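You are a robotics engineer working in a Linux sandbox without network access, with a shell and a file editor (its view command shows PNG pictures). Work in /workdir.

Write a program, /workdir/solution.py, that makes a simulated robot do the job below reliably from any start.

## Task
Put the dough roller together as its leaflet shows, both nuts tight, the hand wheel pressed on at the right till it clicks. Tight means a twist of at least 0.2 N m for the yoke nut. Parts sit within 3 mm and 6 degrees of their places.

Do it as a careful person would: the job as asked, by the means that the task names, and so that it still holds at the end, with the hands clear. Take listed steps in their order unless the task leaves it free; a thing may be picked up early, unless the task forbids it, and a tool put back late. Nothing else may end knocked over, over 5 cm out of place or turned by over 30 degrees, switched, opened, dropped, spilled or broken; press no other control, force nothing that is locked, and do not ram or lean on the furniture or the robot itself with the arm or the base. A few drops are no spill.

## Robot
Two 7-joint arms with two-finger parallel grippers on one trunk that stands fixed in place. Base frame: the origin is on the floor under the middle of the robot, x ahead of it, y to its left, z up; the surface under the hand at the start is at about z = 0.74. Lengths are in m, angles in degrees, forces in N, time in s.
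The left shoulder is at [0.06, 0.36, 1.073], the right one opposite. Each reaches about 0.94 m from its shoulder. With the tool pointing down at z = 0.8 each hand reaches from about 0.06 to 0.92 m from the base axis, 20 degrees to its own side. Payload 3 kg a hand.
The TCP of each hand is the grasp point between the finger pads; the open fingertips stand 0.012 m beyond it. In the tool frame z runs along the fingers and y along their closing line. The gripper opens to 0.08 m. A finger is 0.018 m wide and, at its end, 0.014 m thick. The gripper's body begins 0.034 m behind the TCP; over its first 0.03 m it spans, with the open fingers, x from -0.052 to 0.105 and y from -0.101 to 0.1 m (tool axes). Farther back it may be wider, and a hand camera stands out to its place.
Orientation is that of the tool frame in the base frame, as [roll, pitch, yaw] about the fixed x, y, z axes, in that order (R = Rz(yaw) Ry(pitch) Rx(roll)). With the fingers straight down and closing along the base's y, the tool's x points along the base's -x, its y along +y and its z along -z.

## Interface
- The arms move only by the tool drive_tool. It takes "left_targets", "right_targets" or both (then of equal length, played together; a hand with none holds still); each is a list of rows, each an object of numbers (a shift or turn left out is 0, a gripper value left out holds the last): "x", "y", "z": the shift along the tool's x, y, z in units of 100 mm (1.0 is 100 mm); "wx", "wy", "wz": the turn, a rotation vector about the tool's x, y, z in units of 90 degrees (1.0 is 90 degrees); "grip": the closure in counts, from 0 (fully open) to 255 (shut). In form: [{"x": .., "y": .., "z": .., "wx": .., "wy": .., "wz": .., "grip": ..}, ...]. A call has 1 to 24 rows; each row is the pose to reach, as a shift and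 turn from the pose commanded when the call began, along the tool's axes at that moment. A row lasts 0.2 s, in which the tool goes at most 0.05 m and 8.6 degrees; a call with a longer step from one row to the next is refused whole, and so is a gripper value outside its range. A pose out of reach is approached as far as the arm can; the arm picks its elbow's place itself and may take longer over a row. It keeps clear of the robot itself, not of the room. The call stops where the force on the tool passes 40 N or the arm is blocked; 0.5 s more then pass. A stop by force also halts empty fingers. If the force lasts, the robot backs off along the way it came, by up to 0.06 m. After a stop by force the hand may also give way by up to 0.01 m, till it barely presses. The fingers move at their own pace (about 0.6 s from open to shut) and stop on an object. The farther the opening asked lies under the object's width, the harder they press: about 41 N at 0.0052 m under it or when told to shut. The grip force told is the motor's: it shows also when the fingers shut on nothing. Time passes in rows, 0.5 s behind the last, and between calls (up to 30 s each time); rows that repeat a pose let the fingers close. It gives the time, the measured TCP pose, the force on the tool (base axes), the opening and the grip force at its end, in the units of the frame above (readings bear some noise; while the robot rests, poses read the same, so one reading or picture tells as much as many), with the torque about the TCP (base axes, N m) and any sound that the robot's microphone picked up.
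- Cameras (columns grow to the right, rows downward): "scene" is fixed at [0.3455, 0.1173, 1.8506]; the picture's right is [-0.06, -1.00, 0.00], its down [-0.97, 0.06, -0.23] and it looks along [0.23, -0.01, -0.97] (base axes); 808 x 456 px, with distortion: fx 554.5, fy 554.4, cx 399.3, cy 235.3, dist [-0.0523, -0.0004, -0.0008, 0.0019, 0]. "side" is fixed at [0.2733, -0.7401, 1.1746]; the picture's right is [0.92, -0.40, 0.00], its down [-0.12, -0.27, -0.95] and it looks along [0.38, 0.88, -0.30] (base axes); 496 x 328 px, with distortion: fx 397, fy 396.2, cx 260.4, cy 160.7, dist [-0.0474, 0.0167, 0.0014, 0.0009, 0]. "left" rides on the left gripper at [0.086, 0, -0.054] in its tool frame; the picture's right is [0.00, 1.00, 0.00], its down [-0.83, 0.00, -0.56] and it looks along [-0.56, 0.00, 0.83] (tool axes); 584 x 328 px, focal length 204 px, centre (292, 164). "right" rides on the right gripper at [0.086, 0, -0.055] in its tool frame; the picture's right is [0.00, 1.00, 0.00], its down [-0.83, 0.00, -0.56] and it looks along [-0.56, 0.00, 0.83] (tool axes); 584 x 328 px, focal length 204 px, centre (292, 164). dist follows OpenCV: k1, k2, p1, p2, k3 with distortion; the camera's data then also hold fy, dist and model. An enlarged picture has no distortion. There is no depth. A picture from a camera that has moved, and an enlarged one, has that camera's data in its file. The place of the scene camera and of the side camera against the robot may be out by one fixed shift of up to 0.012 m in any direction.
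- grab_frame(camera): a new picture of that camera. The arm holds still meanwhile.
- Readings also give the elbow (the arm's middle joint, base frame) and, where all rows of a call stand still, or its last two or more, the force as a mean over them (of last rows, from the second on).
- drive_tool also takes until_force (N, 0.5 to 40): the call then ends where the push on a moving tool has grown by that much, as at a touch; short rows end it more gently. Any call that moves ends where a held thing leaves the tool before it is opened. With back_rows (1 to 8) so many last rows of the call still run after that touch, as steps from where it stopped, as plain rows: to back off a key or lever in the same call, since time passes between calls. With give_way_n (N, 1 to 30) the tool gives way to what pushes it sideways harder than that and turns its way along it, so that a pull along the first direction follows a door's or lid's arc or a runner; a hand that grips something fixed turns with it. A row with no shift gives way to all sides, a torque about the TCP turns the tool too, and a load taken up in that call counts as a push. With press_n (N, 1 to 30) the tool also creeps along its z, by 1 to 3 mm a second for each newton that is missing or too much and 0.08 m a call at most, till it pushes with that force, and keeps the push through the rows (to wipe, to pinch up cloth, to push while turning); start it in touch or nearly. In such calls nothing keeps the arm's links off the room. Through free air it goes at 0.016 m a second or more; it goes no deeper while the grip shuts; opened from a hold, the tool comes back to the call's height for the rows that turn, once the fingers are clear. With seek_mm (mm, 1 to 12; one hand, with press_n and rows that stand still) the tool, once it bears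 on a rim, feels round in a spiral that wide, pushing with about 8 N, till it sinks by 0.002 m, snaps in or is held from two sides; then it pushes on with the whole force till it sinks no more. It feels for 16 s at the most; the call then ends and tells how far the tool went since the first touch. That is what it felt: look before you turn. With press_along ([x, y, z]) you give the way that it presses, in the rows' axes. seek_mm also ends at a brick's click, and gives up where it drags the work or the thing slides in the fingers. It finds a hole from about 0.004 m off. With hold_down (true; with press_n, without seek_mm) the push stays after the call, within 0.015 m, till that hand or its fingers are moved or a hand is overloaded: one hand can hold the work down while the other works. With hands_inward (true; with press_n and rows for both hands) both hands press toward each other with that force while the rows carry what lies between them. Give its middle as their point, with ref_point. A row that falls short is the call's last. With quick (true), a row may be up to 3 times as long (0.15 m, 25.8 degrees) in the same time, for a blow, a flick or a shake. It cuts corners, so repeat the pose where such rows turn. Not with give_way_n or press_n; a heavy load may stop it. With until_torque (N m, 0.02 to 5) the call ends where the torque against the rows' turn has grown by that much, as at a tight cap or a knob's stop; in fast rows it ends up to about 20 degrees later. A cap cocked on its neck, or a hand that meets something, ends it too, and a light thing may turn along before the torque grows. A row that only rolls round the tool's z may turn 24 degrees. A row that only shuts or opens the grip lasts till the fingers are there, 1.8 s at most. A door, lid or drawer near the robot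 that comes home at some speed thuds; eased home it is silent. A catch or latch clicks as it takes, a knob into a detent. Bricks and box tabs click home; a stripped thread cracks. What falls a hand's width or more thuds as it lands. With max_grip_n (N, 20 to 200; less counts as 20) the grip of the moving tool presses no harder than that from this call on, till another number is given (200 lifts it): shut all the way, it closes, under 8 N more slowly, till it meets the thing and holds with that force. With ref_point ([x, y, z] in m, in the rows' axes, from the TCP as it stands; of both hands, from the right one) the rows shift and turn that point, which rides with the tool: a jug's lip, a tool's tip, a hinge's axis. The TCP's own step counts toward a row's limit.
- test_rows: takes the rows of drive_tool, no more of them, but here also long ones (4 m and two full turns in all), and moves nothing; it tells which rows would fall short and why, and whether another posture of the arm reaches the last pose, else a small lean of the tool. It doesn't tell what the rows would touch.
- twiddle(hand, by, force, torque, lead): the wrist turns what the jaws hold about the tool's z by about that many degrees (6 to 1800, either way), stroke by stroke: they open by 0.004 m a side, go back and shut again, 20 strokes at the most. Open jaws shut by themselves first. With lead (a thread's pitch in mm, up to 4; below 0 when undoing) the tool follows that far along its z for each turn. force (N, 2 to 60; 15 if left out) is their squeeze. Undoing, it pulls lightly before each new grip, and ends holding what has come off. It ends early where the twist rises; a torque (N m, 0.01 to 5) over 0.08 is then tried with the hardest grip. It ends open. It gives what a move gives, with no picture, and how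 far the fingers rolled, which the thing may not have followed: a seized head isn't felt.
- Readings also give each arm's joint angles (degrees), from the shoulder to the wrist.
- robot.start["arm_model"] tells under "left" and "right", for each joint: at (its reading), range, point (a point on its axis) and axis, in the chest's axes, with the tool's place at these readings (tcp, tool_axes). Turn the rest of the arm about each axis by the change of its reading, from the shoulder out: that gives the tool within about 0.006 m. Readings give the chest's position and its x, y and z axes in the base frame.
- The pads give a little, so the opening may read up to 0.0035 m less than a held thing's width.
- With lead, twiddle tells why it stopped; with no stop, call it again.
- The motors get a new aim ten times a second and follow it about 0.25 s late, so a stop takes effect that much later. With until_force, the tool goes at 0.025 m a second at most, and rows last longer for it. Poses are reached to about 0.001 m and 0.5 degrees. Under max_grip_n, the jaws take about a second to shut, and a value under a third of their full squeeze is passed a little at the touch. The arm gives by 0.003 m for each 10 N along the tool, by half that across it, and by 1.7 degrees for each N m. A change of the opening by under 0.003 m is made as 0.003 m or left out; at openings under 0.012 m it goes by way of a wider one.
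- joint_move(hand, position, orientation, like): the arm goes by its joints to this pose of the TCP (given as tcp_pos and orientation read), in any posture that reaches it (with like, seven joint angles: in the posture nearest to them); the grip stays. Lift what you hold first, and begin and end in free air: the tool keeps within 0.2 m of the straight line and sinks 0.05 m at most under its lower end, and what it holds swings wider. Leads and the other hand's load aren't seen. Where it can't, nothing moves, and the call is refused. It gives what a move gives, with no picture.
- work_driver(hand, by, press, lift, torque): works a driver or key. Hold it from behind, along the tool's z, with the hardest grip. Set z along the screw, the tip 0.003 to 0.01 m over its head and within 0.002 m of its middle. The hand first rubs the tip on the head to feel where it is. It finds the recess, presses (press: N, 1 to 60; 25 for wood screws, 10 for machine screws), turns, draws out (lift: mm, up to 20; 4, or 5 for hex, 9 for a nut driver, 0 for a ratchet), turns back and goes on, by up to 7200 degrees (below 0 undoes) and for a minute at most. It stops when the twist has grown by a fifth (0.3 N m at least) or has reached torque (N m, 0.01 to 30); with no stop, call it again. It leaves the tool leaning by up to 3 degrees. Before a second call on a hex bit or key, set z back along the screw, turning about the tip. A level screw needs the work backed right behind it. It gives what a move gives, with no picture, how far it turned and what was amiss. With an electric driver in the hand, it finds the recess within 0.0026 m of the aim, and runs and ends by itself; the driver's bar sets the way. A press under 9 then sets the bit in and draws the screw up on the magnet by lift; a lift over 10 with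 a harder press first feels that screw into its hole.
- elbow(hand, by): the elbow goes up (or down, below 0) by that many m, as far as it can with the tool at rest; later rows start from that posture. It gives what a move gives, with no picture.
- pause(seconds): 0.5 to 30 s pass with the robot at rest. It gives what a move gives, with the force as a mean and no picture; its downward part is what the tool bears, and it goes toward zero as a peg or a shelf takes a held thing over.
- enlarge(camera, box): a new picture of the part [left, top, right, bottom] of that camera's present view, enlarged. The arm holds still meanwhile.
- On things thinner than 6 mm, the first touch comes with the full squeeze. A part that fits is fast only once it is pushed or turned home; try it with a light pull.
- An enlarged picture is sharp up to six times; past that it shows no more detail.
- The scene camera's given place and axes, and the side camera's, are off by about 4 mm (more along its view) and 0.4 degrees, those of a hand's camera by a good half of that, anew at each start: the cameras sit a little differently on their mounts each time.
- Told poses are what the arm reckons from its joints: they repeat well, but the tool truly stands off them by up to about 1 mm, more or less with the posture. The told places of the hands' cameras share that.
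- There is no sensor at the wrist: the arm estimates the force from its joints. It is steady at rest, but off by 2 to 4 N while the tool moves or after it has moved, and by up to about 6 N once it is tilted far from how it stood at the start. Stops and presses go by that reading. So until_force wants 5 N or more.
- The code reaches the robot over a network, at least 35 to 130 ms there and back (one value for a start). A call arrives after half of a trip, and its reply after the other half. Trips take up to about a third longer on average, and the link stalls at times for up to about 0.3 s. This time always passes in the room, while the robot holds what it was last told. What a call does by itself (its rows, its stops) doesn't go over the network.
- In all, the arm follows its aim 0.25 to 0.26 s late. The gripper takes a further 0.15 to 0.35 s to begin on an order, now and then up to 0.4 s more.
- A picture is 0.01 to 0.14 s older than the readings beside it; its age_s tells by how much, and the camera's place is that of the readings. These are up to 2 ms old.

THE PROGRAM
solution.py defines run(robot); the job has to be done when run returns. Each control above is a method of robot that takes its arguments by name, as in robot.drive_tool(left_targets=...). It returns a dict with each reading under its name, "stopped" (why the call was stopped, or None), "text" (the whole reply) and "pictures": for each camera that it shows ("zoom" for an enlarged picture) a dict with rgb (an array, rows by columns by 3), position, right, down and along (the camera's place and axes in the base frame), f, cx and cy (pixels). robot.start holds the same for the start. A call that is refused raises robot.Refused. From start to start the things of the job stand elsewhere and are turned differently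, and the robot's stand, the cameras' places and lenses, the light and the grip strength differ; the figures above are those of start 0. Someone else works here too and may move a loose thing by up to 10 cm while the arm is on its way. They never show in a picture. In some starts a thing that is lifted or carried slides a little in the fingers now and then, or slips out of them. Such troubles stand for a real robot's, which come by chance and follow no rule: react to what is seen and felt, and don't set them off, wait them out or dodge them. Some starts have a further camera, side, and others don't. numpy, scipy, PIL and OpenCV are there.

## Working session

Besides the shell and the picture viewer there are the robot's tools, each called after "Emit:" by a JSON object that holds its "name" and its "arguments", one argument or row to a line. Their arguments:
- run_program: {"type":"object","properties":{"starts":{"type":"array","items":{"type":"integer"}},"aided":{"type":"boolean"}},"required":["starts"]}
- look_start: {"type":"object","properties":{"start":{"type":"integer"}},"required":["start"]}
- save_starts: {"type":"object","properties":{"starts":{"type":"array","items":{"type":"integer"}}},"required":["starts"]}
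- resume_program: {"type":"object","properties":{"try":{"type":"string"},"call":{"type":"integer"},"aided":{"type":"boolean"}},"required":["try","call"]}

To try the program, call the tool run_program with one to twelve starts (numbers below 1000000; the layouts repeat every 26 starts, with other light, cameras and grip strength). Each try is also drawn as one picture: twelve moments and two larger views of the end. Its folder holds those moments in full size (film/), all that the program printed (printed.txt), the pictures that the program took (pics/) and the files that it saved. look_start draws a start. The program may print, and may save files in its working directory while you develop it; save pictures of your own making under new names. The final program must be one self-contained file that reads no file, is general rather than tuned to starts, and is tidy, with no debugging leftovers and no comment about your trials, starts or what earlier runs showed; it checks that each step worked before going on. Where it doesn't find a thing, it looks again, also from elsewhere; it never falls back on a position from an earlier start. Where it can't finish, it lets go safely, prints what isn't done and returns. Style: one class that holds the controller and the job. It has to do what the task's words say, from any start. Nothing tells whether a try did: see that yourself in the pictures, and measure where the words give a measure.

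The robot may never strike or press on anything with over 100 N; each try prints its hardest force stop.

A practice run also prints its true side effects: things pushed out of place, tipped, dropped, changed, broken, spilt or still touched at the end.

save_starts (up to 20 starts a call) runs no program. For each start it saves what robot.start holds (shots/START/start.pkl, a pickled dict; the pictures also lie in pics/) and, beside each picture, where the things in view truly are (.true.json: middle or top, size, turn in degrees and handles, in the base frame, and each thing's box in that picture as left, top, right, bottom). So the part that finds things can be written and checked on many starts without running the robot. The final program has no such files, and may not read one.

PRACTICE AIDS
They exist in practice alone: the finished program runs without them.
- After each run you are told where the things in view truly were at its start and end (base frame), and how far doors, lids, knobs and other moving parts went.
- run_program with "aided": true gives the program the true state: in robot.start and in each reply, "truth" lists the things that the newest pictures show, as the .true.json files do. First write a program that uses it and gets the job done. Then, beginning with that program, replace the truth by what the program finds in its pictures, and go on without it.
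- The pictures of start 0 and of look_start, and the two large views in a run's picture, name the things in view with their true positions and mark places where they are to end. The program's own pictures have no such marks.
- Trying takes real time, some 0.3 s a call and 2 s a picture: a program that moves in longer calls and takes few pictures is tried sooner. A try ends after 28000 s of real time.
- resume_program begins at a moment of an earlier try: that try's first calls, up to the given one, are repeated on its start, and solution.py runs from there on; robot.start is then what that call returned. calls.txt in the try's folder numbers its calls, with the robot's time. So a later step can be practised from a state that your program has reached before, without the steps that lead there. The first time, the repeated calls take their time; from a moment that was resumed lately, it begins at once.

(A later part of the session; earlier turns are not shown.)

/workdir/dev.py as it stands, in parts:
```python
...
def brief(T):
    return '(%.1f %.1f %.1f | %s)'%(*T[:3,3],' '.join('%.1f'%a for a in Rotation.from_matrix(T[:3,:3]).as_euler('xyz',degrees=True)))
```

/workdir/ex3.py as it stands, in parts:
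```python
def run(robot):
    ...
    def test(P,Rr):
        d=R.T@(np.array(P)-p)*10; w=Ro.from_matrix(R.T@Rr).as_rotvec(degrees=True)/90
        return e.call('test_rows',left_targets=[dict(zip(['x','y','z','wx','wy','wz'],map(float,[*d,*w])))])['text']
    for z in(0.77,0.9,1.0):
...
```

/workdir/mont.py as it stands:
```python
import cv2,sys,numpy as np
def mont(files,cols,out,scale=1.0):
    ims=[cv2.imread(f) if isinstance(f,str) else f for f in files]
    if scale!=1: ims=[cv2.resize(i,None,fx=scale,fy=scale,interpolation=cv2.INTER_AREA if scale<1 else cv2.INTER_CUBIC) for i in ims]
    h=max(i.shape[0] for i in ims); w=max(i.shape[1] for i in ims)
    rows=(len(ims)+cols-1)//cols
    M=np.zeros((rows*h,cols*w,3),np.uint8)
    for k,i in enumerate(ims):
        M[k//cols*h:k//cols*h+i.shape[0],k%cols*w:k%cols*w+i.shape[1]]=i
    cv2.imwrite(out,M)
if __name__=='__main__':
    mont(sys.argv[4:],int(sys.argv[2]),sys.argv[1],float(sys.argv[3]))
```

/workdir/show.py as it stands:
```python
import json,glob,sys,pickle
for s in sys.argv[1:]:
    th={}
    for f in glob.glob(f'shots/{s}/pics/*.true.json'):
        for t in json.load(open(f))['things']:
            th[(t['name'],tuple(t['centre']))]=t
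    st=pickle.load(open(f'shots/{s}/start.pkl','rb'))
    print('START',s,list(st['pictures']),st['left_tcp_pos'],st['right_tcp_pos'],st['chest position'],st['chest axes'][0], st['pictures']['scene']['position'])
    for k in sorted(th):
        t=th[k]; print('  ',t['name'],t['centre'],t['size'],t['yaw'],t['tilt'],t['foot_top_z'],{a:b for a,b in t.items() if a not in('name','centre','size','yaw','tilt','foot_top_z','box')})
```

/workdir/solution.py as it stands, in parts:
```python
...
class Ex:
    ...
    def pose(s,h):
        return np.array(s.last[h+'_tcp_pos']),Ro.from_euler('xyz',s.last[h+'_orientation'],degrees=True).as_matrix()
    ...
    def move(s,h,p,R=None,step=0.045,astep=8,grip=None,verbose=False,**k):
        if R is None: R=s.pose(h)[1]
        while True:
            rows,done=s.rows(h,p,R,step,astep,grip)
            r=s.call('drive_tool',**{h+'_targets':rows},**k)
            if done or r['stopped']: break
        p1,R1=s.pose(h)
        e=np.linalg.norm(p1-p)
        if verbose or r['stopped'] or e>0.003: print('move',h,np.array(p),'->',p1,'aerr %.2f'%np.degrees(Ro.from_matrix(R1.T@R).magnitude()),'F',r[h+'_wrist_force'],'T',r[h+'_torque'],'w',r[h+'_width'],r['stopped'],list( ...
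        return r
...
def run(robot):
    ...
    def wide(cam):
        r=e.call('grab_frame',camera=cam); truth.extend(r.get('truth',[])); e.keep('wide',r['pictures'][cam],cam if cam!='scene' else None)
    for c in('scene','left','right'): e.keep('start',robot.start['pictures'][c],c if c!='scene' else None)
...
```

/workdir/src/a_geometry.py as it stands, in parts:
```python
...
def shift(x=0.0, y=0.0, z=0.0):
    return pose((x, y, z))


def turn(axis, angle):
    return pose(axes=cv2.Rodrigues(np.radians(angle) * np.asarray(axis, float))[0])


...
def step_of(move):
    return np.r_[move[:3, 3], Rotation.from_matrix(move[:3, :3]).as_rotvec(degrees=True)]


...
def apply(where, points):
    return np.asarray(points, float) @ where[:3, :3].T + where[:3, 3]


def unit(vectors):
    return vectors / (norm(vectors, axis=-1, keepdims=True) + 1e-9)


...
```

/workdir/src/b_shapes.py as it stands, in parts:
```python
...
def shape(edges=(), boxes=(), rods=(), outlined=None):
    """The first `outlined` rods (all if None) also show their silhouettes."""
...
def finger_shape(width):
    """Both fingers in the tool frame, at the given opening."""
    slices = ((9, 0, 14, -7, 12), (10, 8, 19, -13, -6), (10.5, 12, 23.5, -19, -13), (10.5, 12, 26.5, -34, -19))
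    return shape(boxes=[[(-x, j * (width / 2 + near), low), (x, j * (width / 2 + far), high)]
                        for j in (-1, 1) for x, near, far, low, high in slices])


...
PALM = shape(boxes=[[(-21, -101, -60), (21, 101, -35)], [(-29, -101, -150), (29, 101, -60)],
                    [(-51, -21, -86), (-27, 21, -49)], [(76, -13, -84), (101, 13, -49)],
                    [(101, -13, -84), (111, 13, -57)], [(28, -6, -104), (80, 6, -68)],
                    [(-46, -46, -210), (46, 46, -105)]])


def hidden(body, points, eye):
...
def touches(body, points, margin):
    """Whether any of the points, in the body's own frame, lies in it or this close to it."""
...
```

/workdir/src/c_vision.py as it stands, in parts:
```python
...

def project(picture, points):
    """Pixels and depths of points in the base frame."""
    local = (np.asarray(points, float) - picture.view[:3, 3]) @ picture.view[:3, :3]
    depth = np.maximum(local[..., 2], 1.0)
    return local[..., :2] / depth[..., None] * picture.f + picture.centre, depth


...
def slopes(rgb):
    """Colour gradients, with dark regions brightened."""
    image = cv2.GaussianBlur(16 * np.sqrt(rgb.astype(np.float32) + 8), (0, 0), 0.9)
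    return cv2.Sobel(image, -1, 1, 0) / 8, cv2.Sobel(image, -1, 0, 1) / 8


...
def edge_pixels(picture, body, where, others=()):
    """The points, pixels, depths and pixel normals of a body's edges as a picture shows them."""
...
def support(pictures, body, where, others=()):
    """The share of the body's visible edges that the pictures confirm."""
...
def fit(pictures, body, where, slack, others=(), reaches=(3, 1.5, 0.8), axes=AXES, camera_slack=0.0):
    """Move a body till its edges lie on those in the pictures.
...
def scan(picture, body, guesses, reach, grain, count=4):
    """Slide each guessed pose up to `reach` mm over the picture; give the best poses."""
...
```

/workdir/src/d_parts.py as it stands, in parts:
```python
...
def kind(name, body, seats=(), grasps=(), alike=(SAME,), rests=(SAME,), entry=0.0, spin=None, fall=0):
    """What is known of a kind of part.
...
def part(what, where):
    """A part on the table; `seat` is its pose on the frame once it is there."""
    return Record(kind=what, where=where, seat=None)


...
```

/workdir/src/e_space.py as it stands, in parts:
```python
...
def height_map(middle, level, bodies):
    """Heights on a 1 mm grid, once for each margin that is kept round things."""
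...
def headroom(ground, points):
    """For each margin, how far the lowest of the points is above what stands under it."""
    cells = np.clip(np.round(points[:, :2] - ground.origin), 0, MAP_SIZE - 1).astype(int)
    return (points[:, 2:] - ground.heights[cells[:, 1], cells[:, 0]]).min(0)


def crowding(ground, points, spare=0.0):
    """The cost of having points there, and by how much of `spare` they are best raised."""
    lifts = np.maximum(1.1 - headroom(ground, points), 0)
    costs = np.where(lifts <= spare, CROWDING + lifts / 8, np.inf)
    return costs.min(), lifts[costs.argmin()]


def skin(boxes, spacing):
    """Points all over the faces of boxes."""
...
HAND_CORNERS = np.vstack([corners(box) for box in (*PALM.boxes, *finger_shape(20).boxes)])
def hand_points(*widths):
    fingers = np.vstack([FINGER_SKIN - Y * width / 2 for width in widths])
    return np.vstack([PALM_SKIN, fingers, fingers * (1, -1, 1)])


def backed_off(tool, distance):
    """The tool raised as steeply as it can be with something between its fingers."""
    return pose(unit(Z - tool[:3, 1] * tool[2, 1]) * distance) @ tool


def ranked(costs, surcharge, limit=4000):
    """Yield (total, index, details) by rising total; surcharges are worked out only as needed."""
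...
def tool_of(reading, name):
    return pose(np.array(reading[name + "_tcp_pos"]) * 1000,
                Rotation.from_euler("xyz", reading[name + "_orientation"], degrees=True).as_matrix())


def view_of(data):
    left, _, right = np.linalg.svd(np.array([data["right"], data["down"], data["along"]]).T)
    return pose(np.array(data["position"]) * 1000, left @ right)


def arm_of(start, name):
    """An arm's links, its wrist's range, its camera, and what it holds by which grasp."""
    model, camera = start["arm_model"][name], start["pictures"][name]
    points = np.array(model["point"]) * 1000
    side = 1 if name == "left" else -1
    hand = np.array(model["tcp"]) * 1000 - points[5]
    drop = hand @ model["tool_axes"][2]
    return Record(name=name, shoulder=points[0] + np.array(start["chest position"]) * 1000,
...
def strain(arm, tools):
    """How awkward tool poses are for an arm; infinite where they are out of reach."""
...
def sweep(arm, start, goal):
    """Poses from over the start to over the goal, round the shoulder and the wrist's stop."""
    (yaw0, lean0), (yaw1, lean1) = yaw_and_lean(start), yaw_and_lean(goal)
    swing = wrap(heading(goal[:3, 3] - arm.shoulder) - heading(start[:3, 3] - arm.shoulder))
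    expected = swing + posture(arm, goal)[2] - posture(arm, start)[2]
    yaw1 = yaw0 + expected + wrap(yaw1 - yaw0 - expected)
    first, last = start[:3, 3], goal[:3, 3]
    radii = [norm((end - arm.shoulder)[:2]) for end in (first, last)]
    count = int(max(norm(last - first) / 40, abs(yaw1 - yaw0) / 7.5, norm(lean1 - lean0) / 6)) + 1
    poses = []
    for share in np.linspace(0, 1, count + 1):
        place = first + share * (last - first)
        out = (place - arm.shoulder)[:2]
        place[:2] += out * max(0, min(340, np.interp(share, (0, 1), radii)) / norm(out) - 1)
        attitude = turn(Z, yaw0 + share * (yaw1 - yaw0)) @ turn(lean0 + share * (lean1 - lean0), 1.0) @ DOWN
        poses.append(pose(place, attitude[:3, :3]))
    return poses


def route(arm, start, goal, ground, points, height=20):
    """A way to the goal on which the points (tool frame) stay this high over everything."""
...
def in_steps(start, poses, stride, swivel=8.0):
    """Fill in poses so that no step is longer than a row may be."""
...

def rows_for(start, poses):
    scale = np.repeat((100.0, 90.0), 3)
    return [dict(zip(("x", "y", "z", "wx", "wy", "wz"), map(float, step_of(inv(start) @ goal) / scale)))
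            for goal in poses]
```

```bash
cd /workdir && sed -i 's|norm(last - first) / 40, abs|norm(last - first) / 30, abs|' src/e_space.py && cat >> src/c_vision.py <<'E'
def refit(pictures, what, guesses, slack, others=(), reaches=(3, 1.5, 0.8)):
    """Fit a kind of part from each guess, with slack in its own axes; give the best support and pose."""
    slack = np.array(slack, float)
    if what.spin is not None:
        slack[3:] *= 1 - what.spin
    poses = [fit(pictures, what.shape, guess, slack, others, reaches, guess[:3, :3]) for guess in guesses]
    return max(((support(pictures, what.shape, where, others), where) for where in poses), key=lambda pair: pair[0])


E
cat > src/f1_robot.py <<'E'
# -------------------------------------------------------------------------------------- the job

class DoughRollerJob:
    """Drives the robot, keeps track of where everything is, and works through the leaflet."""

    def __init__(self, robot):
        self.robot = robot
        self.reading = robot.start
        self.arms = [arm_of(robot.start, name) for name in ("left", "right")]
        self.board = self.frame = self.leaflet = None
        self.parts = []

    # -- readings and motion

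    def call(self, control, **arguments):
        reply = getattr(self.robot, control)(**arguments)
        if "left_tcp_pos" in reply:
            self.reading = reply
        return reply

    def tool(self, arm):
        return tool_of(self.reading, arm.name)

    def width(self, arm):
        return self.reading[arm.name + "_width"] * 1000

    def force(self, arm):
        return np.array(self.reading[arm.name + "_wrist_force"])

    def drive(self, arm, poses, stride=45, **options):
        """Move the tool through poses; False if it was stopped."""
        steps = in_steps(self.tool(arm), poses, stride)
        while steps:
            rows, steps = rows_for(self.tool(arm), steps[:20]), steps[20:]
            if self.call("drive_tool", **{arm.name + "_targets": rows}, **options)["stopped"]:
                return False
            steps = in_steps(self.tool(arm), steps, stride + 4, 8.5)
        return True

    def feel(self, arm, goal, stride=4, force=9):
        """Move straight to a pose, but only till the tool touches something; give the mm left."""
        self.drive(arm, [goal], stride, until_force=force)
        return gap(self.tool(arm), goal)[0]

    def grip(self, arm, opening):
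        counts = int(np.clip(round(255 * (1 - opening / 80)), 0, 255))
        self.call("drive_tool", **{arm.name + "_targets": [{"grip": counts}]})

    def in_reach(self, arm, poses):
        poses = [poses[index] for index in np.unique(np.linspace(0, len(poses) - 1, 24).astype(int))]
        rows = rows_for(self.tool(arm), poses)
        return "fall short" not in self.call("test_rows", **{arm.name + "_targets": rows})["text"]

    def bodies(self, without=None):
        """The frame and the parts, as shapes with poses."""
        held = [arm.holds for arm in self.arms]
        return [(FRAME.shape, self.frame)] + [
            (item.kind.shape, item.where if item.seat is None else self.frame @ item.seat)
            for item in self.parts if all(item is not other for other in (without, *held))]

    def ground(self, without=None):
        fixed = [(BOARD.shape, self.board), self.leaflet]
        return height_map(self.board[:3, 3], self.board[2, 3] - BOARD_SIZE[2], fixed + self.bodies(without))

    def carried(self, arm):
        """Points on the hand and on what it holds, in the tool frame."""
        points = hand_points(self.width(arm))
        if arm.holds:
            points = np.vstack([points, apply(inv(arm.grasp), skin([arm.holds.kind.shape.bounds], 6.5))])
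        return points

    def make_way(self, arm):
        """Send the other arm home."""
        for other in self.arms:
            if other is not arm and gap(self.tool(other), other.home)[0] > 30:
                self.drive(other, route(other, self.tool(other), other.home, self.ground(), self.carried(other)))

    def travel(self, arm, goal):
        """Take the tool over everything to a pose in free air; False if it cannot get there."""
        self.make_way(arm)
        way = route(arm, self.tool(arm), goal, self.ground(), self.carried(arm))
        if not self.in_reach(arm, way):
            return False
        return self.drive(arm, way) and gap(self.tool(arm), goal)[0] < 8

    # -- pictures

    def picture(self, arm, point=None, radius=None):
        """A picture from a hand's camera, enlarged round a point if one is given."""
        tool = self.tool(arm)
        if point is None:
            data = self.call("grab_frame", camera=arm.name)["pictures"][arm.name]
        else:
            pixel, depth = project(Record(view=tool @ arm.mount @ arm.trim, f=arm.f, centre=arm.size / 2), point)
            half = np.minimum(max(arm.f * radius / depth, arm.size[0] / 12), arm.size / 2)
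            pixel = np.clip(pixel, half, arm.size - half)
            box = [int(value) for value in np.round([*(pixel - half), *(pixel + half)])]
            data = self.call("enlarge", camera=arm.name, box=box)["pictures"]["zoom"]
        return picture_of(data, arm.trim, [(finger_shape(self.width(arm)), tool), (PALM, tool)])

    def viewpoints(self, arm, point, distance):
        """Go to one pose after another from which the camera sees a point, each from a new side."""
        attitudes = np.array([turn(Z, yaw) @ turn(Y, lean) @ DOWN for yaw in range(0, 360, 15) for lean in (-12, 0, 14)])
        cameras = attitudes @ arm.mount
        tools = np.array([pose(point - camera[:3, 2] * distance - camera[:3, 3]) for camera in cameras]) @ attitudes
        ground, points = self.ground(), self.carried(arm)
        costs = strain(arm, tools) + [0 if headroom(ground, apply(tool, points))[-1] > 15 else np.inf for tool in tools]
        while np.isfinite(costs.min()):
            index = costs.argmin()
            likeness = np.exp(-(norm(cameras[:, :3, 2] - cameras[index, :3, 2], axis=1) / 0.5) ** 2)
            costs = np.where(likeness > 0.85, np.inf, costs + 8 * likeness)
            if self.travel(arm, tools[index]):
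                yield

    def calibrate(self, arm):
        """Look at the frame from several sides; this places both the frame and the hand's camera."""
        middle = apply(self.frame, (0, 0, 65))
        pictures = [self.picture(arm, middle, 135) for _ in islice(self.viewpoints(arm, middle, 290), 4)]
        if len(pictures) < 2:
            return
        told = pictures[0].view
        frame = fit(pictures, FRAME.shape, self.frame, [4, 4, 0.7, 0.05, 0.05, 3], self.bodies()[1:],
                    (7, 4, 2, 1, 0.8), camera_slack=np.array([3, 3, 5, 0.3, 0.3, 0.3]))
        if support(pictures, FRAME.shape, frame) > 0.4:
            arm.trim = arm.trim @ inv(told) @ pictures[0].view
            self.frame = frame

E
cat > src/f3_plan.py <<'E'
    # -- planning

    def picks(self, item, where, ground):
        """For each arm the cost of each grasp on a part lying so, and the opening to come with."""
        grasps = item.kind.grasps
        tools = where @ grasps.tools
        strains = np.array([strain(arm, tools) for arm in self.arms])
        costs, openings = np.full(len(tools), np.inf), np.zeros(len(tools))
        for index in np.flatnonzero(np.isfinite(strains).any(0)):
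            tool, width = tools[index], grasps.widths[index]
            for room, penalty in ((16, 0), (10, 0.5), (6, 1.5)):
                points = hand_points(width, width + room)
                way = np.vstack([apply(backed_off(tool, distance), points) for distance in (0, 25)])
                cost = penalty + crowding(ground, way)[0]
                if cost < costs[index]:
                    costs[index], openings[index] = cost, width + room
                if costs[index] <= penalty + 0.5:
                    break
            if np.isfinite(costs[index]) and touches(
                    item.kind.shape, apply(grasps.tools[index], hand_points(width + 4)), 1.0):
                costs[index] = np.inf
        return strains + costs + grasps.costs, openings

    def moves(self, item, where, targets, ground):
        """The ways to take a part from where it lies to a target, the easiest first.

        A target holds poses of the part that differ only in place and heading, with their costs.
        """
        grasps = item.kind.grasps
        pick_costs, openings = self.picks(item, where, ground)
        table = [np.empty((0, 5))]
        for (number, target), (side, arm) in product(enumerate(targets), enumerate(self.arms)):
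            lowest = ((target.poses[0] @ grasps.tools)[:, 2] @ np.c_[HAND_CORNERS, np.ones(len(HAND_CORNERS))].T).min(1)
            usable = np.flatnonzero(np.isfinite(pick_costs[side]) & (lowest > self.board[2, 3] + 1)
                                    & (grasps.fits | (target.seat is None)))
            costs = (target.costs[:, None] + pick_costs[side, usable]
                     + strain(arm, target.poses[:, None] @ grasps.tools[usable]))
            spots, columns = np.nonzero(np.isfinite(costs))
            table.append(np.c_[costs[spots, columns], np.tile((number, side), (len(spots), 1)), spots, usable[columns]])
        table = np.vstack(table)

        def surcharge(row):
            number, side, spot, index = table[row, 1:].astype(int)
            target, width = targets[number], grasps.widths[index]
            tool = target.poses[spot] @ grasps.tools[index]
            points = hand_points(width, width + RELEASE)
            way = np.vstack([apply(backed_off(tool, distance), points) for distance in (0, 25)])
            cost, lift = crowding(ground, way, 0 if target.seat is None else item.kind.fall)
            return cost, Record(arm=self.arms[side], grasp=grasps.tools[index], width=width, lift=lift,
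                                opening=openings[index], goal=target.poses[spot], seat=target.seat)

        for cost, _, move in ranked(table[:, 0], surcharge):
            move.cost = cost
            yield move

    def free_seats(self, what):
        taken = [item.seat[:3, 3] for item in self.parts if item.kind is what and item.seat is not None]
        return [seat for seat in what.seats if all(norm(seat[:3, 3] - place) > 10 for place in taken)]

    def seat_targets(self, what):
        return [Record(poses=np.array([self.frame @ seat @ alike]), costs=np.zeros(1), seat=seat @ alike)
                for seat in self.free_seats(what) for alike in what.alike]

    def plan(self, items):
        """The easiest move that brings one of the parts to a seat."""
        options = []
        for item in items:
            moves = self.moves(item, item.where, self.seat_targets(item.kind), self.ground(item))
            options += [(move, item) for move in islice(moves, 1)]
        return min(options, key=lambda option: option[0].cost, default=(None, None))

E
cat > src/f4_work.py <<'E'
    # -- handling

    def locate(self, arm, item):
        """Measure a part that lies in front of the camera; False if it is not there."""
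        what, others = item.kind, self.bodies(item)
        picture = self.picture(arm, item.where[:3, 3], what.shape.radius + 15)
        turned = [pose(item.where[:3, 3], (turn(Z, angle) @ item.where)[:3, :3]) for angle in (0, -8, 8)]
        guesses = [item.where, *scan(picture, what.shape, turned, 10, 0.7, 2)]
        slack = np.r_[3 - 2.7 * abs(item.where[2, :3]), 0.3 + 4 * abs(item.where[2, :3])]
        score, where = refit([picture], what, guesses, slack, others)
        if score > 0.35:
            item.where = where
        return score > 0.35

    def take(self, item, move):
        """Look at a part from close by, grasp it and lift it."""
        arm = move.arm
        self.grip(arm, min(80, move.width + 30))
        if not self.travel(arm, backed_off(item.where @ move.grasp, HOVER)) or not self.locate(arm, item):
            return False
        self.grip(arm, move.opening)
        tool = item.where @ move.grasp
        self.drive(arm, [backed_off(tool, HOVER - 20)])
        if self.feel(arm, tool, 5) > 3:
            self.drive(arm, [backed_off(self.tool(arm), HOVER)])
            return False
        self.grip(arm, 0)
        if abs(self.width(arm) - move.width + 0.8) > 2:
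            self.grip(arm, move.opening)
            self.drive(arm, [backed_off(self.tool(arm), HOVER)])
            return False
        arm.holds, arm.grasp = item, inv(item.where) @ self.tool(arm)
        arm.grasp[:3, 3] += arm.grasp[:3, 1] * (arm.grasp[:3, 1] @ (move.grasp - arm.grasp)[:3, 3])
        self.drive(arm, [shift(z=30) @ self.tool(arm)], 15)
        return True

    def let_go(self, arm, distance=50):
        self.grip(arm, self.width(arm) + RELEASE + 1)
        arm.holds = None
        self.drive(arm, [backed_off(self.tool(arm), distance)], 20)

    def sight(self, arm, seat):
        """Measure the held part and the frame in the same pictures."""
        what = arm.holds.kind
        held = self.tool(arm) @ inv(arm.grasp)
        close = self.picture(arm, held[:3, 3] - Z * 8, what.shape.radius + 18)
        wide = self.picture(arm)
        score, held = refit([close], what, [held], [0.7, 0.7, 0.7, 1.5, 1.5, 1.5], self.bodies())
        others = [*self.bodies()[1:], (what.shape, held)]
        firm, frame = refit([close, wide], FRAME, [self.frame], [1.5, 1.5, 0.7, 0.1, 0.1, 0.7], others)
        arm.grasp, self.frame = inv(held) @ self.tool(arm), frame
        return score > 0.3 and firm > 0.3

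    def insert(self, item, move):
        """Line the held part up with its guides and slide it home."""
        arm, what = move.arm, item.kind
        way = X if what is WHEEL else Z

        def tool_at(distance, offset=(0, 0, 0)):
            return self.frame @ pose(way * distance + offset) @ move.seat @ arm.grasp

        if not self.travel(arm, tool_at(what.entry + 8)):
            return False
        across = np.array([Y, np.cross(way, Y)])
        for offset in OFFSETS @ across:
            if not self.sight(arm, move.seat):
                return False
            for _ in range(3):
                if gap(self.tool(arm), tool_at(what.entry + 3, offset))[0] > 0.25:
                    self.drive(arm, [tool_at(what.entry + 3, offset)])
            depth = move.lift if move.lift else -1.0
            left = self.feel(arm, tool_at(max(depth, what.entry - 7), offset), 2)
            if left < 3 and depth < what.entry - 7:
                left = self.feel(arm, tool_at(depth, offset), 3)
            if left < 3 or what in (NUT, WHEEL):
                return True
            self.drive(arm, [pose(self.frame[:3, :3] @ way * 8) @ self.tool(arm)])
        return False

E
python3 - <<'E'
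def sub(f,a,b):
    s=open(f).read(); assert s.count(a)>=1,(f,a); open(f,'w').write(s.replace(a,b,1))
sub('/workdir/src/c_vision.py','def project(','''def view_of(data):
    left, _, right = np.linalg.svd(np.array([data["right"], data["down"], data["along"]]).T)
    return pose(np.array(data["position"]) * 1000, left @ right)


def picture_of(data, trim=SAME, fingers=()):
    """A picture with its camera; `trim` corrects the camera's pose, `fingers` are in the way."""
    return Record(rgb=data["rgb"], view=view_of(data) @ trim, f=data["f"], fingers=fingers,
                  centre=np.array([data["cx"], data["cy"]]) - 0.5, slopes=slopes(data["rgb"]))


def project(''')
sub('/workdir/src/e_space.py','''def view_of(data):
    left, _, right = np.linalg.svd(np.array([data["right"], data["down"], data["along"]]).T)
    return pose(np.array(data["position"]) * 1000, left @ right)


''','')
sub('/workdir/src/f1_robot.py','class DoughRollerJob','''HOVER, RELEASE = 70, 5
OFFSETS = np.array([(0, 0), (0, 0)] + [(radius * np.cos(angle), radius * np.sin(angle)) for radius in (0.8, 1.6)
                                       for angle in np.radians((0, 180, 90, 270))])


class DoughRollerJob''')
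E
cat > devlog.py <<'E'
import pickle, time, traceback
np.set_printoptions(precision=2,suppress=True,linewidth=220)
_LOG=open('log.txt','w'); _N=[0]; _J=[None]
def log(*a): print(*a,file=_LOG); _LOG.flush()
def brief(T): return '(%.1f %.1f %.1f | %s)'%(*T[:3,3],' '.join('%.1f'%a for a in Rotation.from_matrix(T[:3,:3]).as_euler('xyz',degrees=True)))
def draw(pic,items,others=()):
    im=pic.rgb[...,::-1].copy()
    for k,(body,where) in enumerate(items):
        _,px,_,_=edge_pixels(pic,body,where,[*others,*pic.fingers])
        for u,v in px:
            if 0<=u<im.shape[1]-1 and 0<=v<im.shape[0]-1: im[int(round(v)),int(round(u))]=[(0,255,0),(255,255,0),(255,0,255)][k%3]
    return im
_refit=refit; QUIET=[0]
def refit(pictures,what,guesses,slack,others=(),*a,**k):
    s,w=_refit(pictures,what,guesses,slack,others,*a,**k)
    if not QUIET[0]:
        _N[0]+=1
        log('    fit%03d %s %.2f %s d'%(_N[0],what.name,s,brief(w)),step_of(inv(guesses[0])@w),'n%d'%len(guesses))
        cv2.imwrite('fit%03d.jpg'%_N[0],draw(pictures[0],[(what.shape,w)],others),[cv2.IMWRITE_JPEG_QUALITY,93])
        names={id(k.shape):k.name for k in [FRAME,*STEPS]}
        pickle.dump(dict(pics=[dict(png=cv2.imencode('.jpg',p.rgb,[cv2.IMWRITE_JPEG_QUALITY,97])[1],view=p.view,f=p.f,centre=p.centre,fingers=p.fingers) for p in pictures],what=what.name,guesses=guesses,slack=slack,others=[(names.get(id(b)),T) for b,T in others],where=w,score=s),open('fit%03d.pkl'%_N[0],'wb'))
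    return s,w
def _short(x):
    if isinstance(x,np.ndarray): return brief(x) if x.shape==(4,4) else str(x)
    if isinstance(x,Record):
        if hasattr(x,'goal'): return '<move %s cost %.1f lift %.1f open %.0f grasp %s seat %s>'%(x.arm.name,x.cost,x.lift,x.opening,brief(x.grasp),brief(x.goal) if x.seat is None else 'S'+brief(x.seat))
        if hasattr(x,'kind'): return '<%s %s>'%(x.kind.name,brief(x.where))
        return getattr(x,'name','rec')
    if isinstance(x,(list,tuple)): return '['+', '.join(map(_short,x[:3]))+(' ..%d'%len(x) if len(x)>3 else '')+']'
    return '%.2f'%x if isinstance(x,float) else str(x)
_D=[0]
def _trace(name,entry=True):
    f=getattr(DoughRollerJob,name,None)
    if f is None: return
    def g(self,*a,**k):
        _J[0]=self
        if entry: log(' '*_D[0]+'> %s #%d t%.0f'%(name,_C[0],self.reading['time']),*map(_short,a))
        _D[0]+=1; t=time.process_time()
        try: r=f(self,*a,**k)
        finally: _D[0]-=1
        if entry or r is not True: log(' '*_D[0]+'< %s'%name,_short(r),'cpu %.1f'%(time.process_time()-t),*([] if entry else map(_short,a)))
        return r
    setattr(DoughRollerJob,name,g)
_C=[0]; _call=DoughRollerJob.call
def _logged(self,control,**k):
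    _C[0]+=1; r=_call(self,control,**k)
    extra=[l for l in r['text'].split('\n') if l and not l.startswith(('left_','right_','chest','time','left joints','right joints','every row'))] if control not in('enlarge','grab_frame') else []
    h=k.get('hand') or ('left' if 'left_targets' in k else 'right')
    if extra or r.get('stopped'): log('      !',_C[0],control,h,r.get('stopped'),' / '.join(extra)[:420])
    if control in('drive_tool','twiddle','pause') and (len(k)>1 or control!='drive_tool' or 'grip' in k[h+'_targets'][0]):
        log('      .',_C[0],control,{a:b for a,b in k.items() if 'targets' not in a},brief(tool_of(r,h)),'F',r[h+'_wrist_force'],'T',r[h+'_torque'],'w %.1f'%(r[h+'_width']*1000))
    return r
DoughRollerJob.call=_logged
for _n in 'survey calibrate plan take insert sight let_go screw press check search relay set_down refind_frame reseat'.split(): _trace(_n)
for _n in 'travel locate'.split(): _trace(_n,False)
_feel=DoughRollerJob.feel
def _f(self,arm,goal,*a,**k):
    r=_feel(self,arm,goal,*a,**k); log('      feel left %.1f'%r,self.frame[:3,:3].T@(goal-self.tool(arm))[:3,3]); return r
DoughRollerJob.feel=_f
def dump(job,name):
    pickle.dump(dict(board=job.board,frame=job.frame,leaflet=job.leaflet,parts=[(p.kind.name,p.where,p.seat) for p in job.parts],arms=[(a.trim,a.grasp,None if a.holds is None else [p is a.holds for p in job.parts].index(True)) for a in job.arms],call=_C[0]),open(name,'wb'))
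def load(job,path):
    d=pickle.load(open(path,'rb')); K={k.name:k for k in STEPS}
    job.board,job.frame,job.leaflet=d['board'],d['frame'],d['leaflet']; job.parts=[Record(kind=K[n],where=w,seat=s) for n,w,s in d['parts']]
    for a,(t,g,h) in zip(job.arms,d['arms']): a.trim,a.grasp,a.holds=t,g,None if h is None else job.parts[h]
    _C[0]=d['call']
E
cat > x1.py <<'E'
KN={'roller frame':FRAME,'bronze bearing':BEARING,'drive roller':DRIVE,'blue spacer':SPACER,'pressure roller':PRESSURE,'roller yoke':YOKE,'yoke nut':NUT,'dough chute':CHUTE,'hand wheel':WHEEL}
def from_truth(job,truth):
    seen={(t['name'],tuple(t['centre'])):t for t in truth}
    for t in seen.values():
        k=KN[t['name']]; c=np.array(t['centre'])*1000; W=shift(*c)@turn(Z,t['yaw'])
        if k is FRAME: job.frame=shift(z=-66)@W; continue
        if k is DRIVE: W=W@turn(Z,-90)@shift(-9); job.board=W@shift(275,-120,-20)
        if k is PRESSURE: W=W@turn(Z,-90)
        if k is WHEEL: W=W@turn(Z,90)@shift(-10)
        job.parts.append(part(k,W))
    job.leaflet=(shape(boxes=[[(-290,178+24*k,-12),(290,400,21+33*k)] for k in range(8)]),job.board)
def run(robot):
    job=DoughRollerJob(robot)
    from_truth(job,robot.start['truth']); log(len(job.parts))
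    for arm in job.arms: job.calibrate(arm); log(step_of(arm.trim),brief(job.frame))
    for what in STEPS[:5]:
        for _ in what.seats:
            dump(job,'state%03d.pkl'%_C[0])
            move,item=job.plan([p for p in job.parts if p.kind is what and p.seat is None])
            if not move or not job.take(item,move): return
            if not job.insert(item,move): return
            job.let_go(move.arm); item.seat=move.seat
            pic=job.picture(move.arm,(job.frame@item.seat)[:3,3],what.shape.radius+20)
            refit([pic],what,[job.frame@item.seat],[1.5,1.5,1.5,2,2,2],job.bodies(item))
    dump(job,'state%03d.pkl'%_C[0])
E
cat > build.sh <<'E'
#!/bin/sh
# build.sh -> final ; build.sh x.py -> dev build with logging and x.py
cd /workdir
if [ -z "$1" ]; then cat src/*.py > solution.py; else cat src/*.py devlog.py "$@" > solution.py; fi
python3 -c "import ast;ast.parse(open('solution.py').read())"
E
chmod +x build.sh; ./build.sh x1.py; python3 show.py 1 2 | cut -c1-110
```

```text
START 1 ['scene', 'right', 'left', 'side'] [0.5433, 0.2484, 1.161] [0.5545, -0.2241, 1.0746] [-0.0001, 0.0001,
   blue spacer [0.486, 0.033, 0.77] [0.024, 0.034, 0.037] -163.0 0 [0.752, 0.789] {}
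   blue spacer [0.859, 0.255, 0.77] [0.024, 0.034, 0.037] 19.0 0 [0.752, 0.789] {}
   bronze bearing [0.622, 0.132, 0.763] [0.024, 0.034, 0.022] -134.0 0 [0.752, 0.774] {}
   bronze bearing [0.655, 0.192, 0.763] [0.024, 0.034, 0.022] 172.0 0 [0.752, 0.774] {}
   dough chute [0.367, -0.091, 0.759] [0.118, 0.056, 0.014] -139.0 0 [0.752, 0.766] {}
   dough chute [0.779, 0.295, 0.759] [0.118, 0.056, 0.014] -124.0 0 [0.752, 0.766] {}
   dough roller board [0.647, 0.018, 0.755] [0.76, 0.34, 0.03] -135.0 0 [0.74, 0.77] {}
   dough roller leaflet [0.823, -0.247, 0.873] [0.42, 0.193, 0.265] -132.0 0 [0.74, 1.005] {}
   drive roller [0.92, 0.121, 0.772] [0.036, 0.036, 0.198] -45.0 90 [0.754, 0.79] {}
   hand wheel [0.473, -0.299, 0.792] [0.08, 0.08, 0.043] 135.0 90 [0.751, 0.833] {}
   pressure roller [0.877, 0.177, 0.772] [0.036, 0.036, 0.18] -45.0 90 [0.754, 0.79] {}
   roller frame [0.668, -0.004, 0.818] [0.19, 0.15, 0.132] -135.0 0 [0.752, 0.884] {}
   roller yoke [0.482, -0.221, 0.758] [0.02, 0.06, 0.012] 38.0 0 [0.752, 0.764] {}
   roller yoke [0.622, -0.134, 0.758] [0.02, 0.06, 0.012] -138.0 0 [0.752, 0.764] {}
   yoke nut [0.463, -0.152, 0.759] [0.028, 0.028, 0.014] -135.0 0 [0.752, 0.766] {}
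   yoke nut [0.523, -0.115, 0.759] [0.028, 0.028, 0.014] -129.0 0 [0.752, 0.766] {}
START 2 ['scene', 'right', 'left', 'side'] [0.52, 0.2095, 1.1533] [0.515, -0.1524, 1.113] [-0.0001, 0.0, 1.073
   blue spacer [0.396, 0.013, 0.77] [0.024, 0.034, 0.037] -137.0 0 [0.752, 0.789] {}
   blue spacer [0.523, 0.403, 0.77] [0.024, 0.034, 0.037] -27.0 0 [0.752, 0.789] {}
   bronze bearing [0.415, 0.439, 0.763] [0.024, 0.034, 0.022] 0.0 0 [0.752, 0.774] {}
   bronze bearing [0.616, 0.196, 0.763] [0.024, 0.034, 0.022] 28.0 0 [0.752, 0.774] {}
   dough chute [0.389, -0.202, 0.759] [0.118, 0.056, 0.014] -92.0 0 [0.752, 0.766] {}
   dough chute [0.413, 0.24, 0.759] [0.118, 0.056, 0.014] 85.0 0 [0.752, 0.766] {}
   dough roller board [0.545, 0.07, 0.755] [0.76, 0.34, 0.03] -90.0 0 [0.74, 0.77] {}
   drive roller [0.665, 0.336, 0.772] [0.036, 0.036, 0.198] 0.0 90 [0.754, 0.79] {}
   hand wheel [0.646, -0.276, 0.792] [0.08, 0.08, 0.043] 180.0 90 [0.751, 0.833] {}
   pressure roller [0.595, 0.345, 0.772] [0.036, 0.036, 0.18] 0.0 90 [0.754, 0.79] {}
   roast peanut dish [0.852, -0.109, 1.389] [0.064, 0.071, 0.034] -90.0 0 [1.372, 1.406] {}
   roller frame [0.531, 0.069, 0.818] [0.19, 0.15, 0.132] -3.0 0 [0.752, 0.884] {}
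   roller yoke [0.47, -0.262, 0.758] [0.02, 0.06, 0.012] -44.0 0 [0.752, 0.764] {}
   roller yoke [0.553, -0.271, 0.758] [0.02, 0.06, 0.012] 132.0 0 [0.752, 0.764] {}
   yoke nut [0.493, -0.18, 0.759] [0.028, 0.028, 0.014] 111.0 0 [0.752, 0.766] {}
   yoke nut [0.518, -0.091, 0.759] [0.028, 0.028, 0.014] 103.0 0 [0.752, 0.766] {}
```

```bash
cd /workdir && sed -i "s|        k=KN\[t\['name'\]\]; c=|        if t['name'] not in KN: continue\n        k=KN[t['name']]; c=|" x1.py && ./build.sh x1.py
```

```text
(no output)
```

Emit:
{"name": "run_program", "arguments": {
  "starts": [2],
  "aided": true
}}

```text
start 2: the program ran to its end; ended at 56 s after 37 calls; force stops 0; side effects: none; picture: runs/007_start2/film.png
truly, at the start (base frame, m): roller frame middle [0.531, 0.069, 0.818], turned -3.0 degrees; drive roller middle [0.665, 0.336, 0.772], turned 0.0 degrees; pressure roller middle [0.595, 0.345, 0.772], turned 0.0 degrees; bronze bearing middle [0.616, 0.196, 0.763], turned 28.0 degrees; blue spacer middle [0.523, 0.403, 0.77], turned -27.0 degrees; roller yoke middle [0.553, -0.271, 0.758], turned 132.0 degrees; dough chute middle [0.413, 0.24, 0.759], turned 85.0 degrees; bronze bearing middle [0.415, 0.439, 0.763], turned 0.0 degrees; blue spacer middle [0.396, 0.013, 0.77], turned -137.0 degrees; roller yoke middle [0.47, -0.262, 0.758], turned -44.0 degrees; dough chute middle [0.389, -0.202, 0.759], turned -92.0 degrees; yoke nut middle [0.518, -0.091, 0.759], turned 103.0 degrees; yoke nut middle [0.493, -0.18, 0.759], turned 111.0 degrees; hand wheel middle [0.646, -0.276, 0.792], turned 180.0 degrees; dough roller board middle [0.545, 0.07, 0.755], turned -90.0 degrees; roast peanut dish middle [0.852, -0.109, 1.389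], turned -90.0 degrees
truly, at the end (base frame, m): roller frame middle [0.531, 0.069, 0.818], turned -3.0 degrees; drive roller middle [0.665, 0.336, 0.772], turned 0.0 degrees; pressure roller middle [0.595, 0.345, 0.772], turned 0.0 degrees; bronze bearing middle [0.616, 0.196, 0.763], turned 28.0 degrees; blue spacer middle [0.523, 0.403, 0.77], turned -27.0 degrees; roller yoke middle [0.553, -0.271, 0.758], turned 132.0 degrees; dough chute middle [0.413, 0.24, 0.759], turned 85.0 degrees; bronze bearing middle [0.415, 0.439, 0.763], turned 0.0 degrees; blue spacer middle [0.396, 0.013, 0.77], turned -137.0 degrees; roller yoke middle [0.47, -0.262, 0.758], turned -44.0 degrees; dough chute middle [0.389, -0.202, 0.759], turned -92.0 degrees; yoke nut middle [0.518, -0.091, 0.759], turned 103.0 degrees; yoke nut middle [0.493, -0.18, 0.759], turned 111.0 degrees; hand wheel middle [0.646, -0.276, 0.792], turned 180.0 degrees; dough roller board middle [0.545, 0.07, 0.755], turned -90.0 degrees; dough roller leaflet middle [0.863, 0.035, 0.873], turned -88.0 degrees
```

```bash
cd /workdir/runs/007_start2 && cut -c1-260 log.txt; tail -3 calls.txt | cut -c1-200; ls
```

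```text
13
> calibrate #0 t0 left
 < travel True cpu 0.1 left (453.7 68.2 1002.0 | 180.0 0.0 180.0)
      ! 5 test_rows left None left hand would fall short: row 24 (row 24: joint 7 at its end (1 is at the shoulder); short by 0.001 m and 48.0 degrees; another posture of the arm reaches the last pose)
 < travel False cpu 0.1 left (608.3 69.8 1002.0 | 180.0 0.0 -0.0)
 < travel True cpu 0.1 left (530.2 183.0 981.9 | 180.0 12.0 90.0)
 < travel True cpu 0.1 left (493.0 1.7 1002.0 | -180.0 0.0 -120.0)
      ! 13 test_rows left None left hand would fall short: row 16, 17, 18, 19, 20, 21, 22, 23, 24 (row 16: joint 7 at its end (1 is at the shoulder); short by 0.002 m and 109.0 degrees; another posture of the arm reaches the last pose)
 < travel False cpu 0.1 left (612.2 -11.1 981.9 | 180.0 12.0 -45.0)
 < travel True cpu 0.0 left (449.8 149.1 981.9 | 180.0 12.0 135.0)
< calibrate None cpu 0.9
[0. 0. 0. 0. 0. 0.] (531.0 69.0 752.0 | 0.0 0.0 -3.0)
> calibrate #16 t19 right
 < travel True cpu 0.1 right (453.8 69.1 1002.5 | 180.0 0.0 180.0)
 < travel True cpu 0.1 right (608.2 68.9 1002.5 | 180.0 0.0 -0.0)
 < travel True cpu 0.1 right (530.9 -45.1 982.4 | -180.0 12.0 -90.0)
 < travel True cpu 0.1 right (569.7 135.8 1002.5 | 180.0 0.0 60.0)
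< calibrate None cpu 0.7
[0. 0. 0. 0. 0. 0.] (531.0 69.0 752.0 | 0.0 0.0 -3.0)
> plan #31 t42 [<bearing (616.0 196.0 763.0 | 0.0 0.0 28.0)>, <bearing (415.0 439.0 763.0 | 0.0 0.0 0.0)>]
< plan [<move left cost 4.2 lift 31.4 open 40 grasp (0.0 0.0 11.0 | 180.0 0.0 90.0) seat S(75.0 0.0 55.7 | 0.0 0.0 0.0)>, <bearing (616.0 196.0 763.0 | 0.0 0.0 28.0)>] cpu 0.8
> take #31 t42 <bearing (616.0 196.0 763.0 | 0.0 0.0 28.0)> <move left cost 4.2 lift 31.4 open 40 grasp (0.0 0.0 11.0 | 180.0 0.0 90.0) seat S(75.0 0.0 55.7 | 0.0 0.0 0.0)>
      . 32 drive_tool {} (329.0 420.1 1170.4 | 179.8 0.2 -179.9) F [0.7, 0.9, 0.6] T [0.04, 0.13, 0.13] w 54.0
 < travel True cpu 0.1 left (616.0 196.0 844.0 | 180.0 0.0 118.0)
    fit001 bearing 0.00 (616.0 196.0 763.0 | 0.0 0.0 28.0) d [ 0.  0.  0.  0.  0. -0.] n2
 < locate False cpu 0.1 left <bearing (616.0 196.0 763.0 | 0.0 0.0 28.0)>
< take False cpu 0.2
35 52.0 s test_rows
36 56.1 s drive_tool
37 56.2 s enlarge
calls.txt
film
film.png
fit001.jpg
fit001.pkl
log.txt
pics
printed.txt
solution.py
state031.pkl
```

```bash
cd /workdir/runs/007_start2 && ls pics; cat pics/004_zoom.json; python3 ../../mont.py ../../v/a.png 3 0.7 pics/004_zoom.png pics/008_zoom.png pics/037_zoom.png fit001.jpg; python3 -c "
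import cv2;print(cv2.imread('pics/004_zoom.png').shape,cv2.imread('pics/037_zoom.png').shape)"
```

```text
000_left.json
000_left.png
000_right.json
000_right.png
000_scene.json
000_scene.png
000_side.json
000_side.png
005_zoom.json
005_zoom.png
009_zoom.json
009_zoom.png
014_zoom.json
014_zoom.png
018_zoom.json
018_zoom.png
023_zoom.json
023_zoom.png
029_zoom.json
029_zoom.png
032_zoom.json
032_zoom.png
037_zoom.json
037_zoom.png
045_zoom.json
045_zoom.pngcat: pics/004_zoom.json: No such file or directory
[ WARN:0@0.007] global loadsave.cpp:275 findDecoder imread_('pics/004_zoom.png'): can't open/read file: check file path/integrity
[ WARN:0@0.007] global loadsave.cpp:275 findDecoder imread_('pics/008_zoom.png'): can't open/read file: check file path/integrity
Traceback (most recent call last):
  File "/workdir/runs/007_start2/../../mont.py", line 12, in <module>
    mont(sys.argv[4:],int(sys.argv[2]),sys.argv[1],float(sys.argv[3]))
    ~~~~^^^^^^^^^^^^^^^^^^^^^^^^^^^^^^^^^^^^^^^^^^^^^^^^^^^^^^^^^^^^^^
  File "/workdir/runs/007_start2/../../mont.py", line 4, in mont
    if scale!=1: ims=[cv2.resize(i,None,fx=scale,fy=scale,interpolation=cv2.INTER_AREA if scale<1 else cv2.INTER_CUBIC) for i in ims]
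                      ~~~~~~~~~~^^^^^^^^^^^^^^^^^^^^^^^^^^^^^^^^^^^^^^^^^^^^^^^^^^^^^^^^^^^^^^^^^^^^^^^^^^^^^^^^^^^^^^^
cv2.error: OpenCV(4.12.0) /io/opencv/modules/imgproc/src/resize.cpp:4208: error: (-215:Assertion failed) !ssize.empty() in function 'resize'

[ WARN:0@0.007] global loadsave.cpp:275 findDecoder imread_('pics/004_zoom.png'): can't open/read file: check file path/integrity
Traceback (most recent call last):
  File "<string>", line 2, in <module>
    import cv2;print(cv2.imread('pics/004_zoom.png').shape,cv2.imread('pics/037_zoom.png').shape)
                     ^^^^^^^^^^^^^^^^^^^^^^^^^^^^^^^^^^^^^
AttributeError: 'NoneType' object has no attribute 'shape'
```

View /workdir/v/a.png

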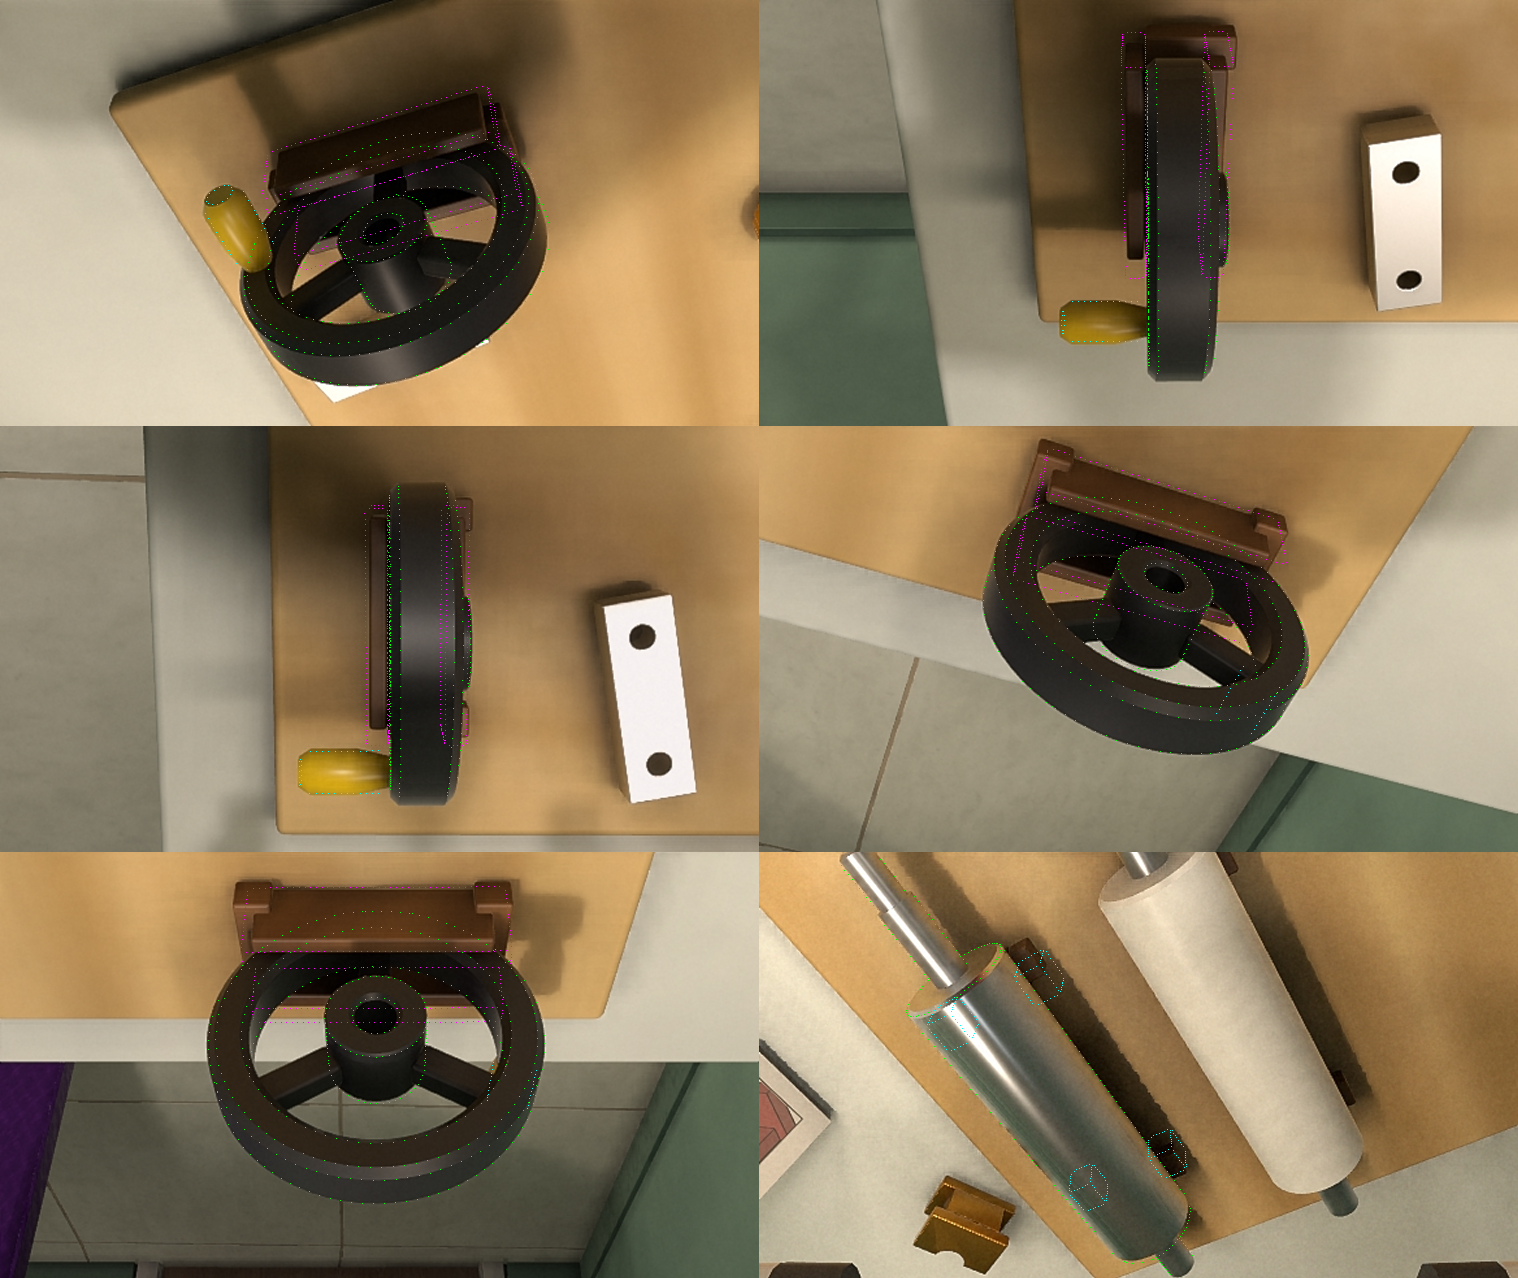

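```bash
cd /workdir && cat > ed.py <<'E'
def sub(f,a,b):
    f='/workdir/'+f; s=open(f).read(); assert s.count(a)==1,(f,s.count(a),a); open(f,'w').write(s.replace(a,b,1))
def between(f,a,b,new):
    f='/workdir/'+f; s=open(f).read(); i=s.index(a); j=s.index(b,i+1) if b else len(s); open(f,'w').write(s[:i]+new+s[j:])
E
python3 - <<'E'
from ed import *
sub('src/f1_robot.py','(PALM, tool)]','(HOUSING, tool)]')
sub('src/b_shapes.py','''[(-46, -46, -210), (46, 46, -105)]])
''','''[(-46, -46, -210), (46, 46, -105)]])
HOUSING = shape(boxes=PALM.boxes[:2])
''')
between('src/e_space.py','def rows_for',None,'''def rows_for(start, poses):
    """Rows for the robot's controls; turns carry on past half a revolution."""
    rows, last = [], np.zeros(3)
    for goal in poses:
        step = step_of(inv(start) @ goal)
        last = min((step[3:] + unit(step[3:]) * more for more in (0, -360, 360)), key=lambda way: norm(way - last))
        rows.append(dict(zip(("x", "y", "z", "wx", "wy", "wz"), map(float, (*step[:3] / 100, *last / 90)))))
    return rows


''')
E
./build.sh x1.py; python3 -c "
import cv2;print(cv2.imread('runs/007_start2/pics/005_zoom.png').shape,cv2.imread('runs/007_start2/pics/045_zoom.png').shape)"; cat runs/007_start2/pics/045_zoom.json | tr -d '\n '
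```

```text
(328, 584, 3) (328, 584, 3)
{"position":[0.5752,0.2718,0.8979],"right":[0.8826,0.4703,-0.002],"down":[0.3895,-0.7286,0.5633],"along":[0.2635,-0.4979,-0.8263],"f":683.9,"cx":292.0,"cy":187.4,"age_s":0.138}
```

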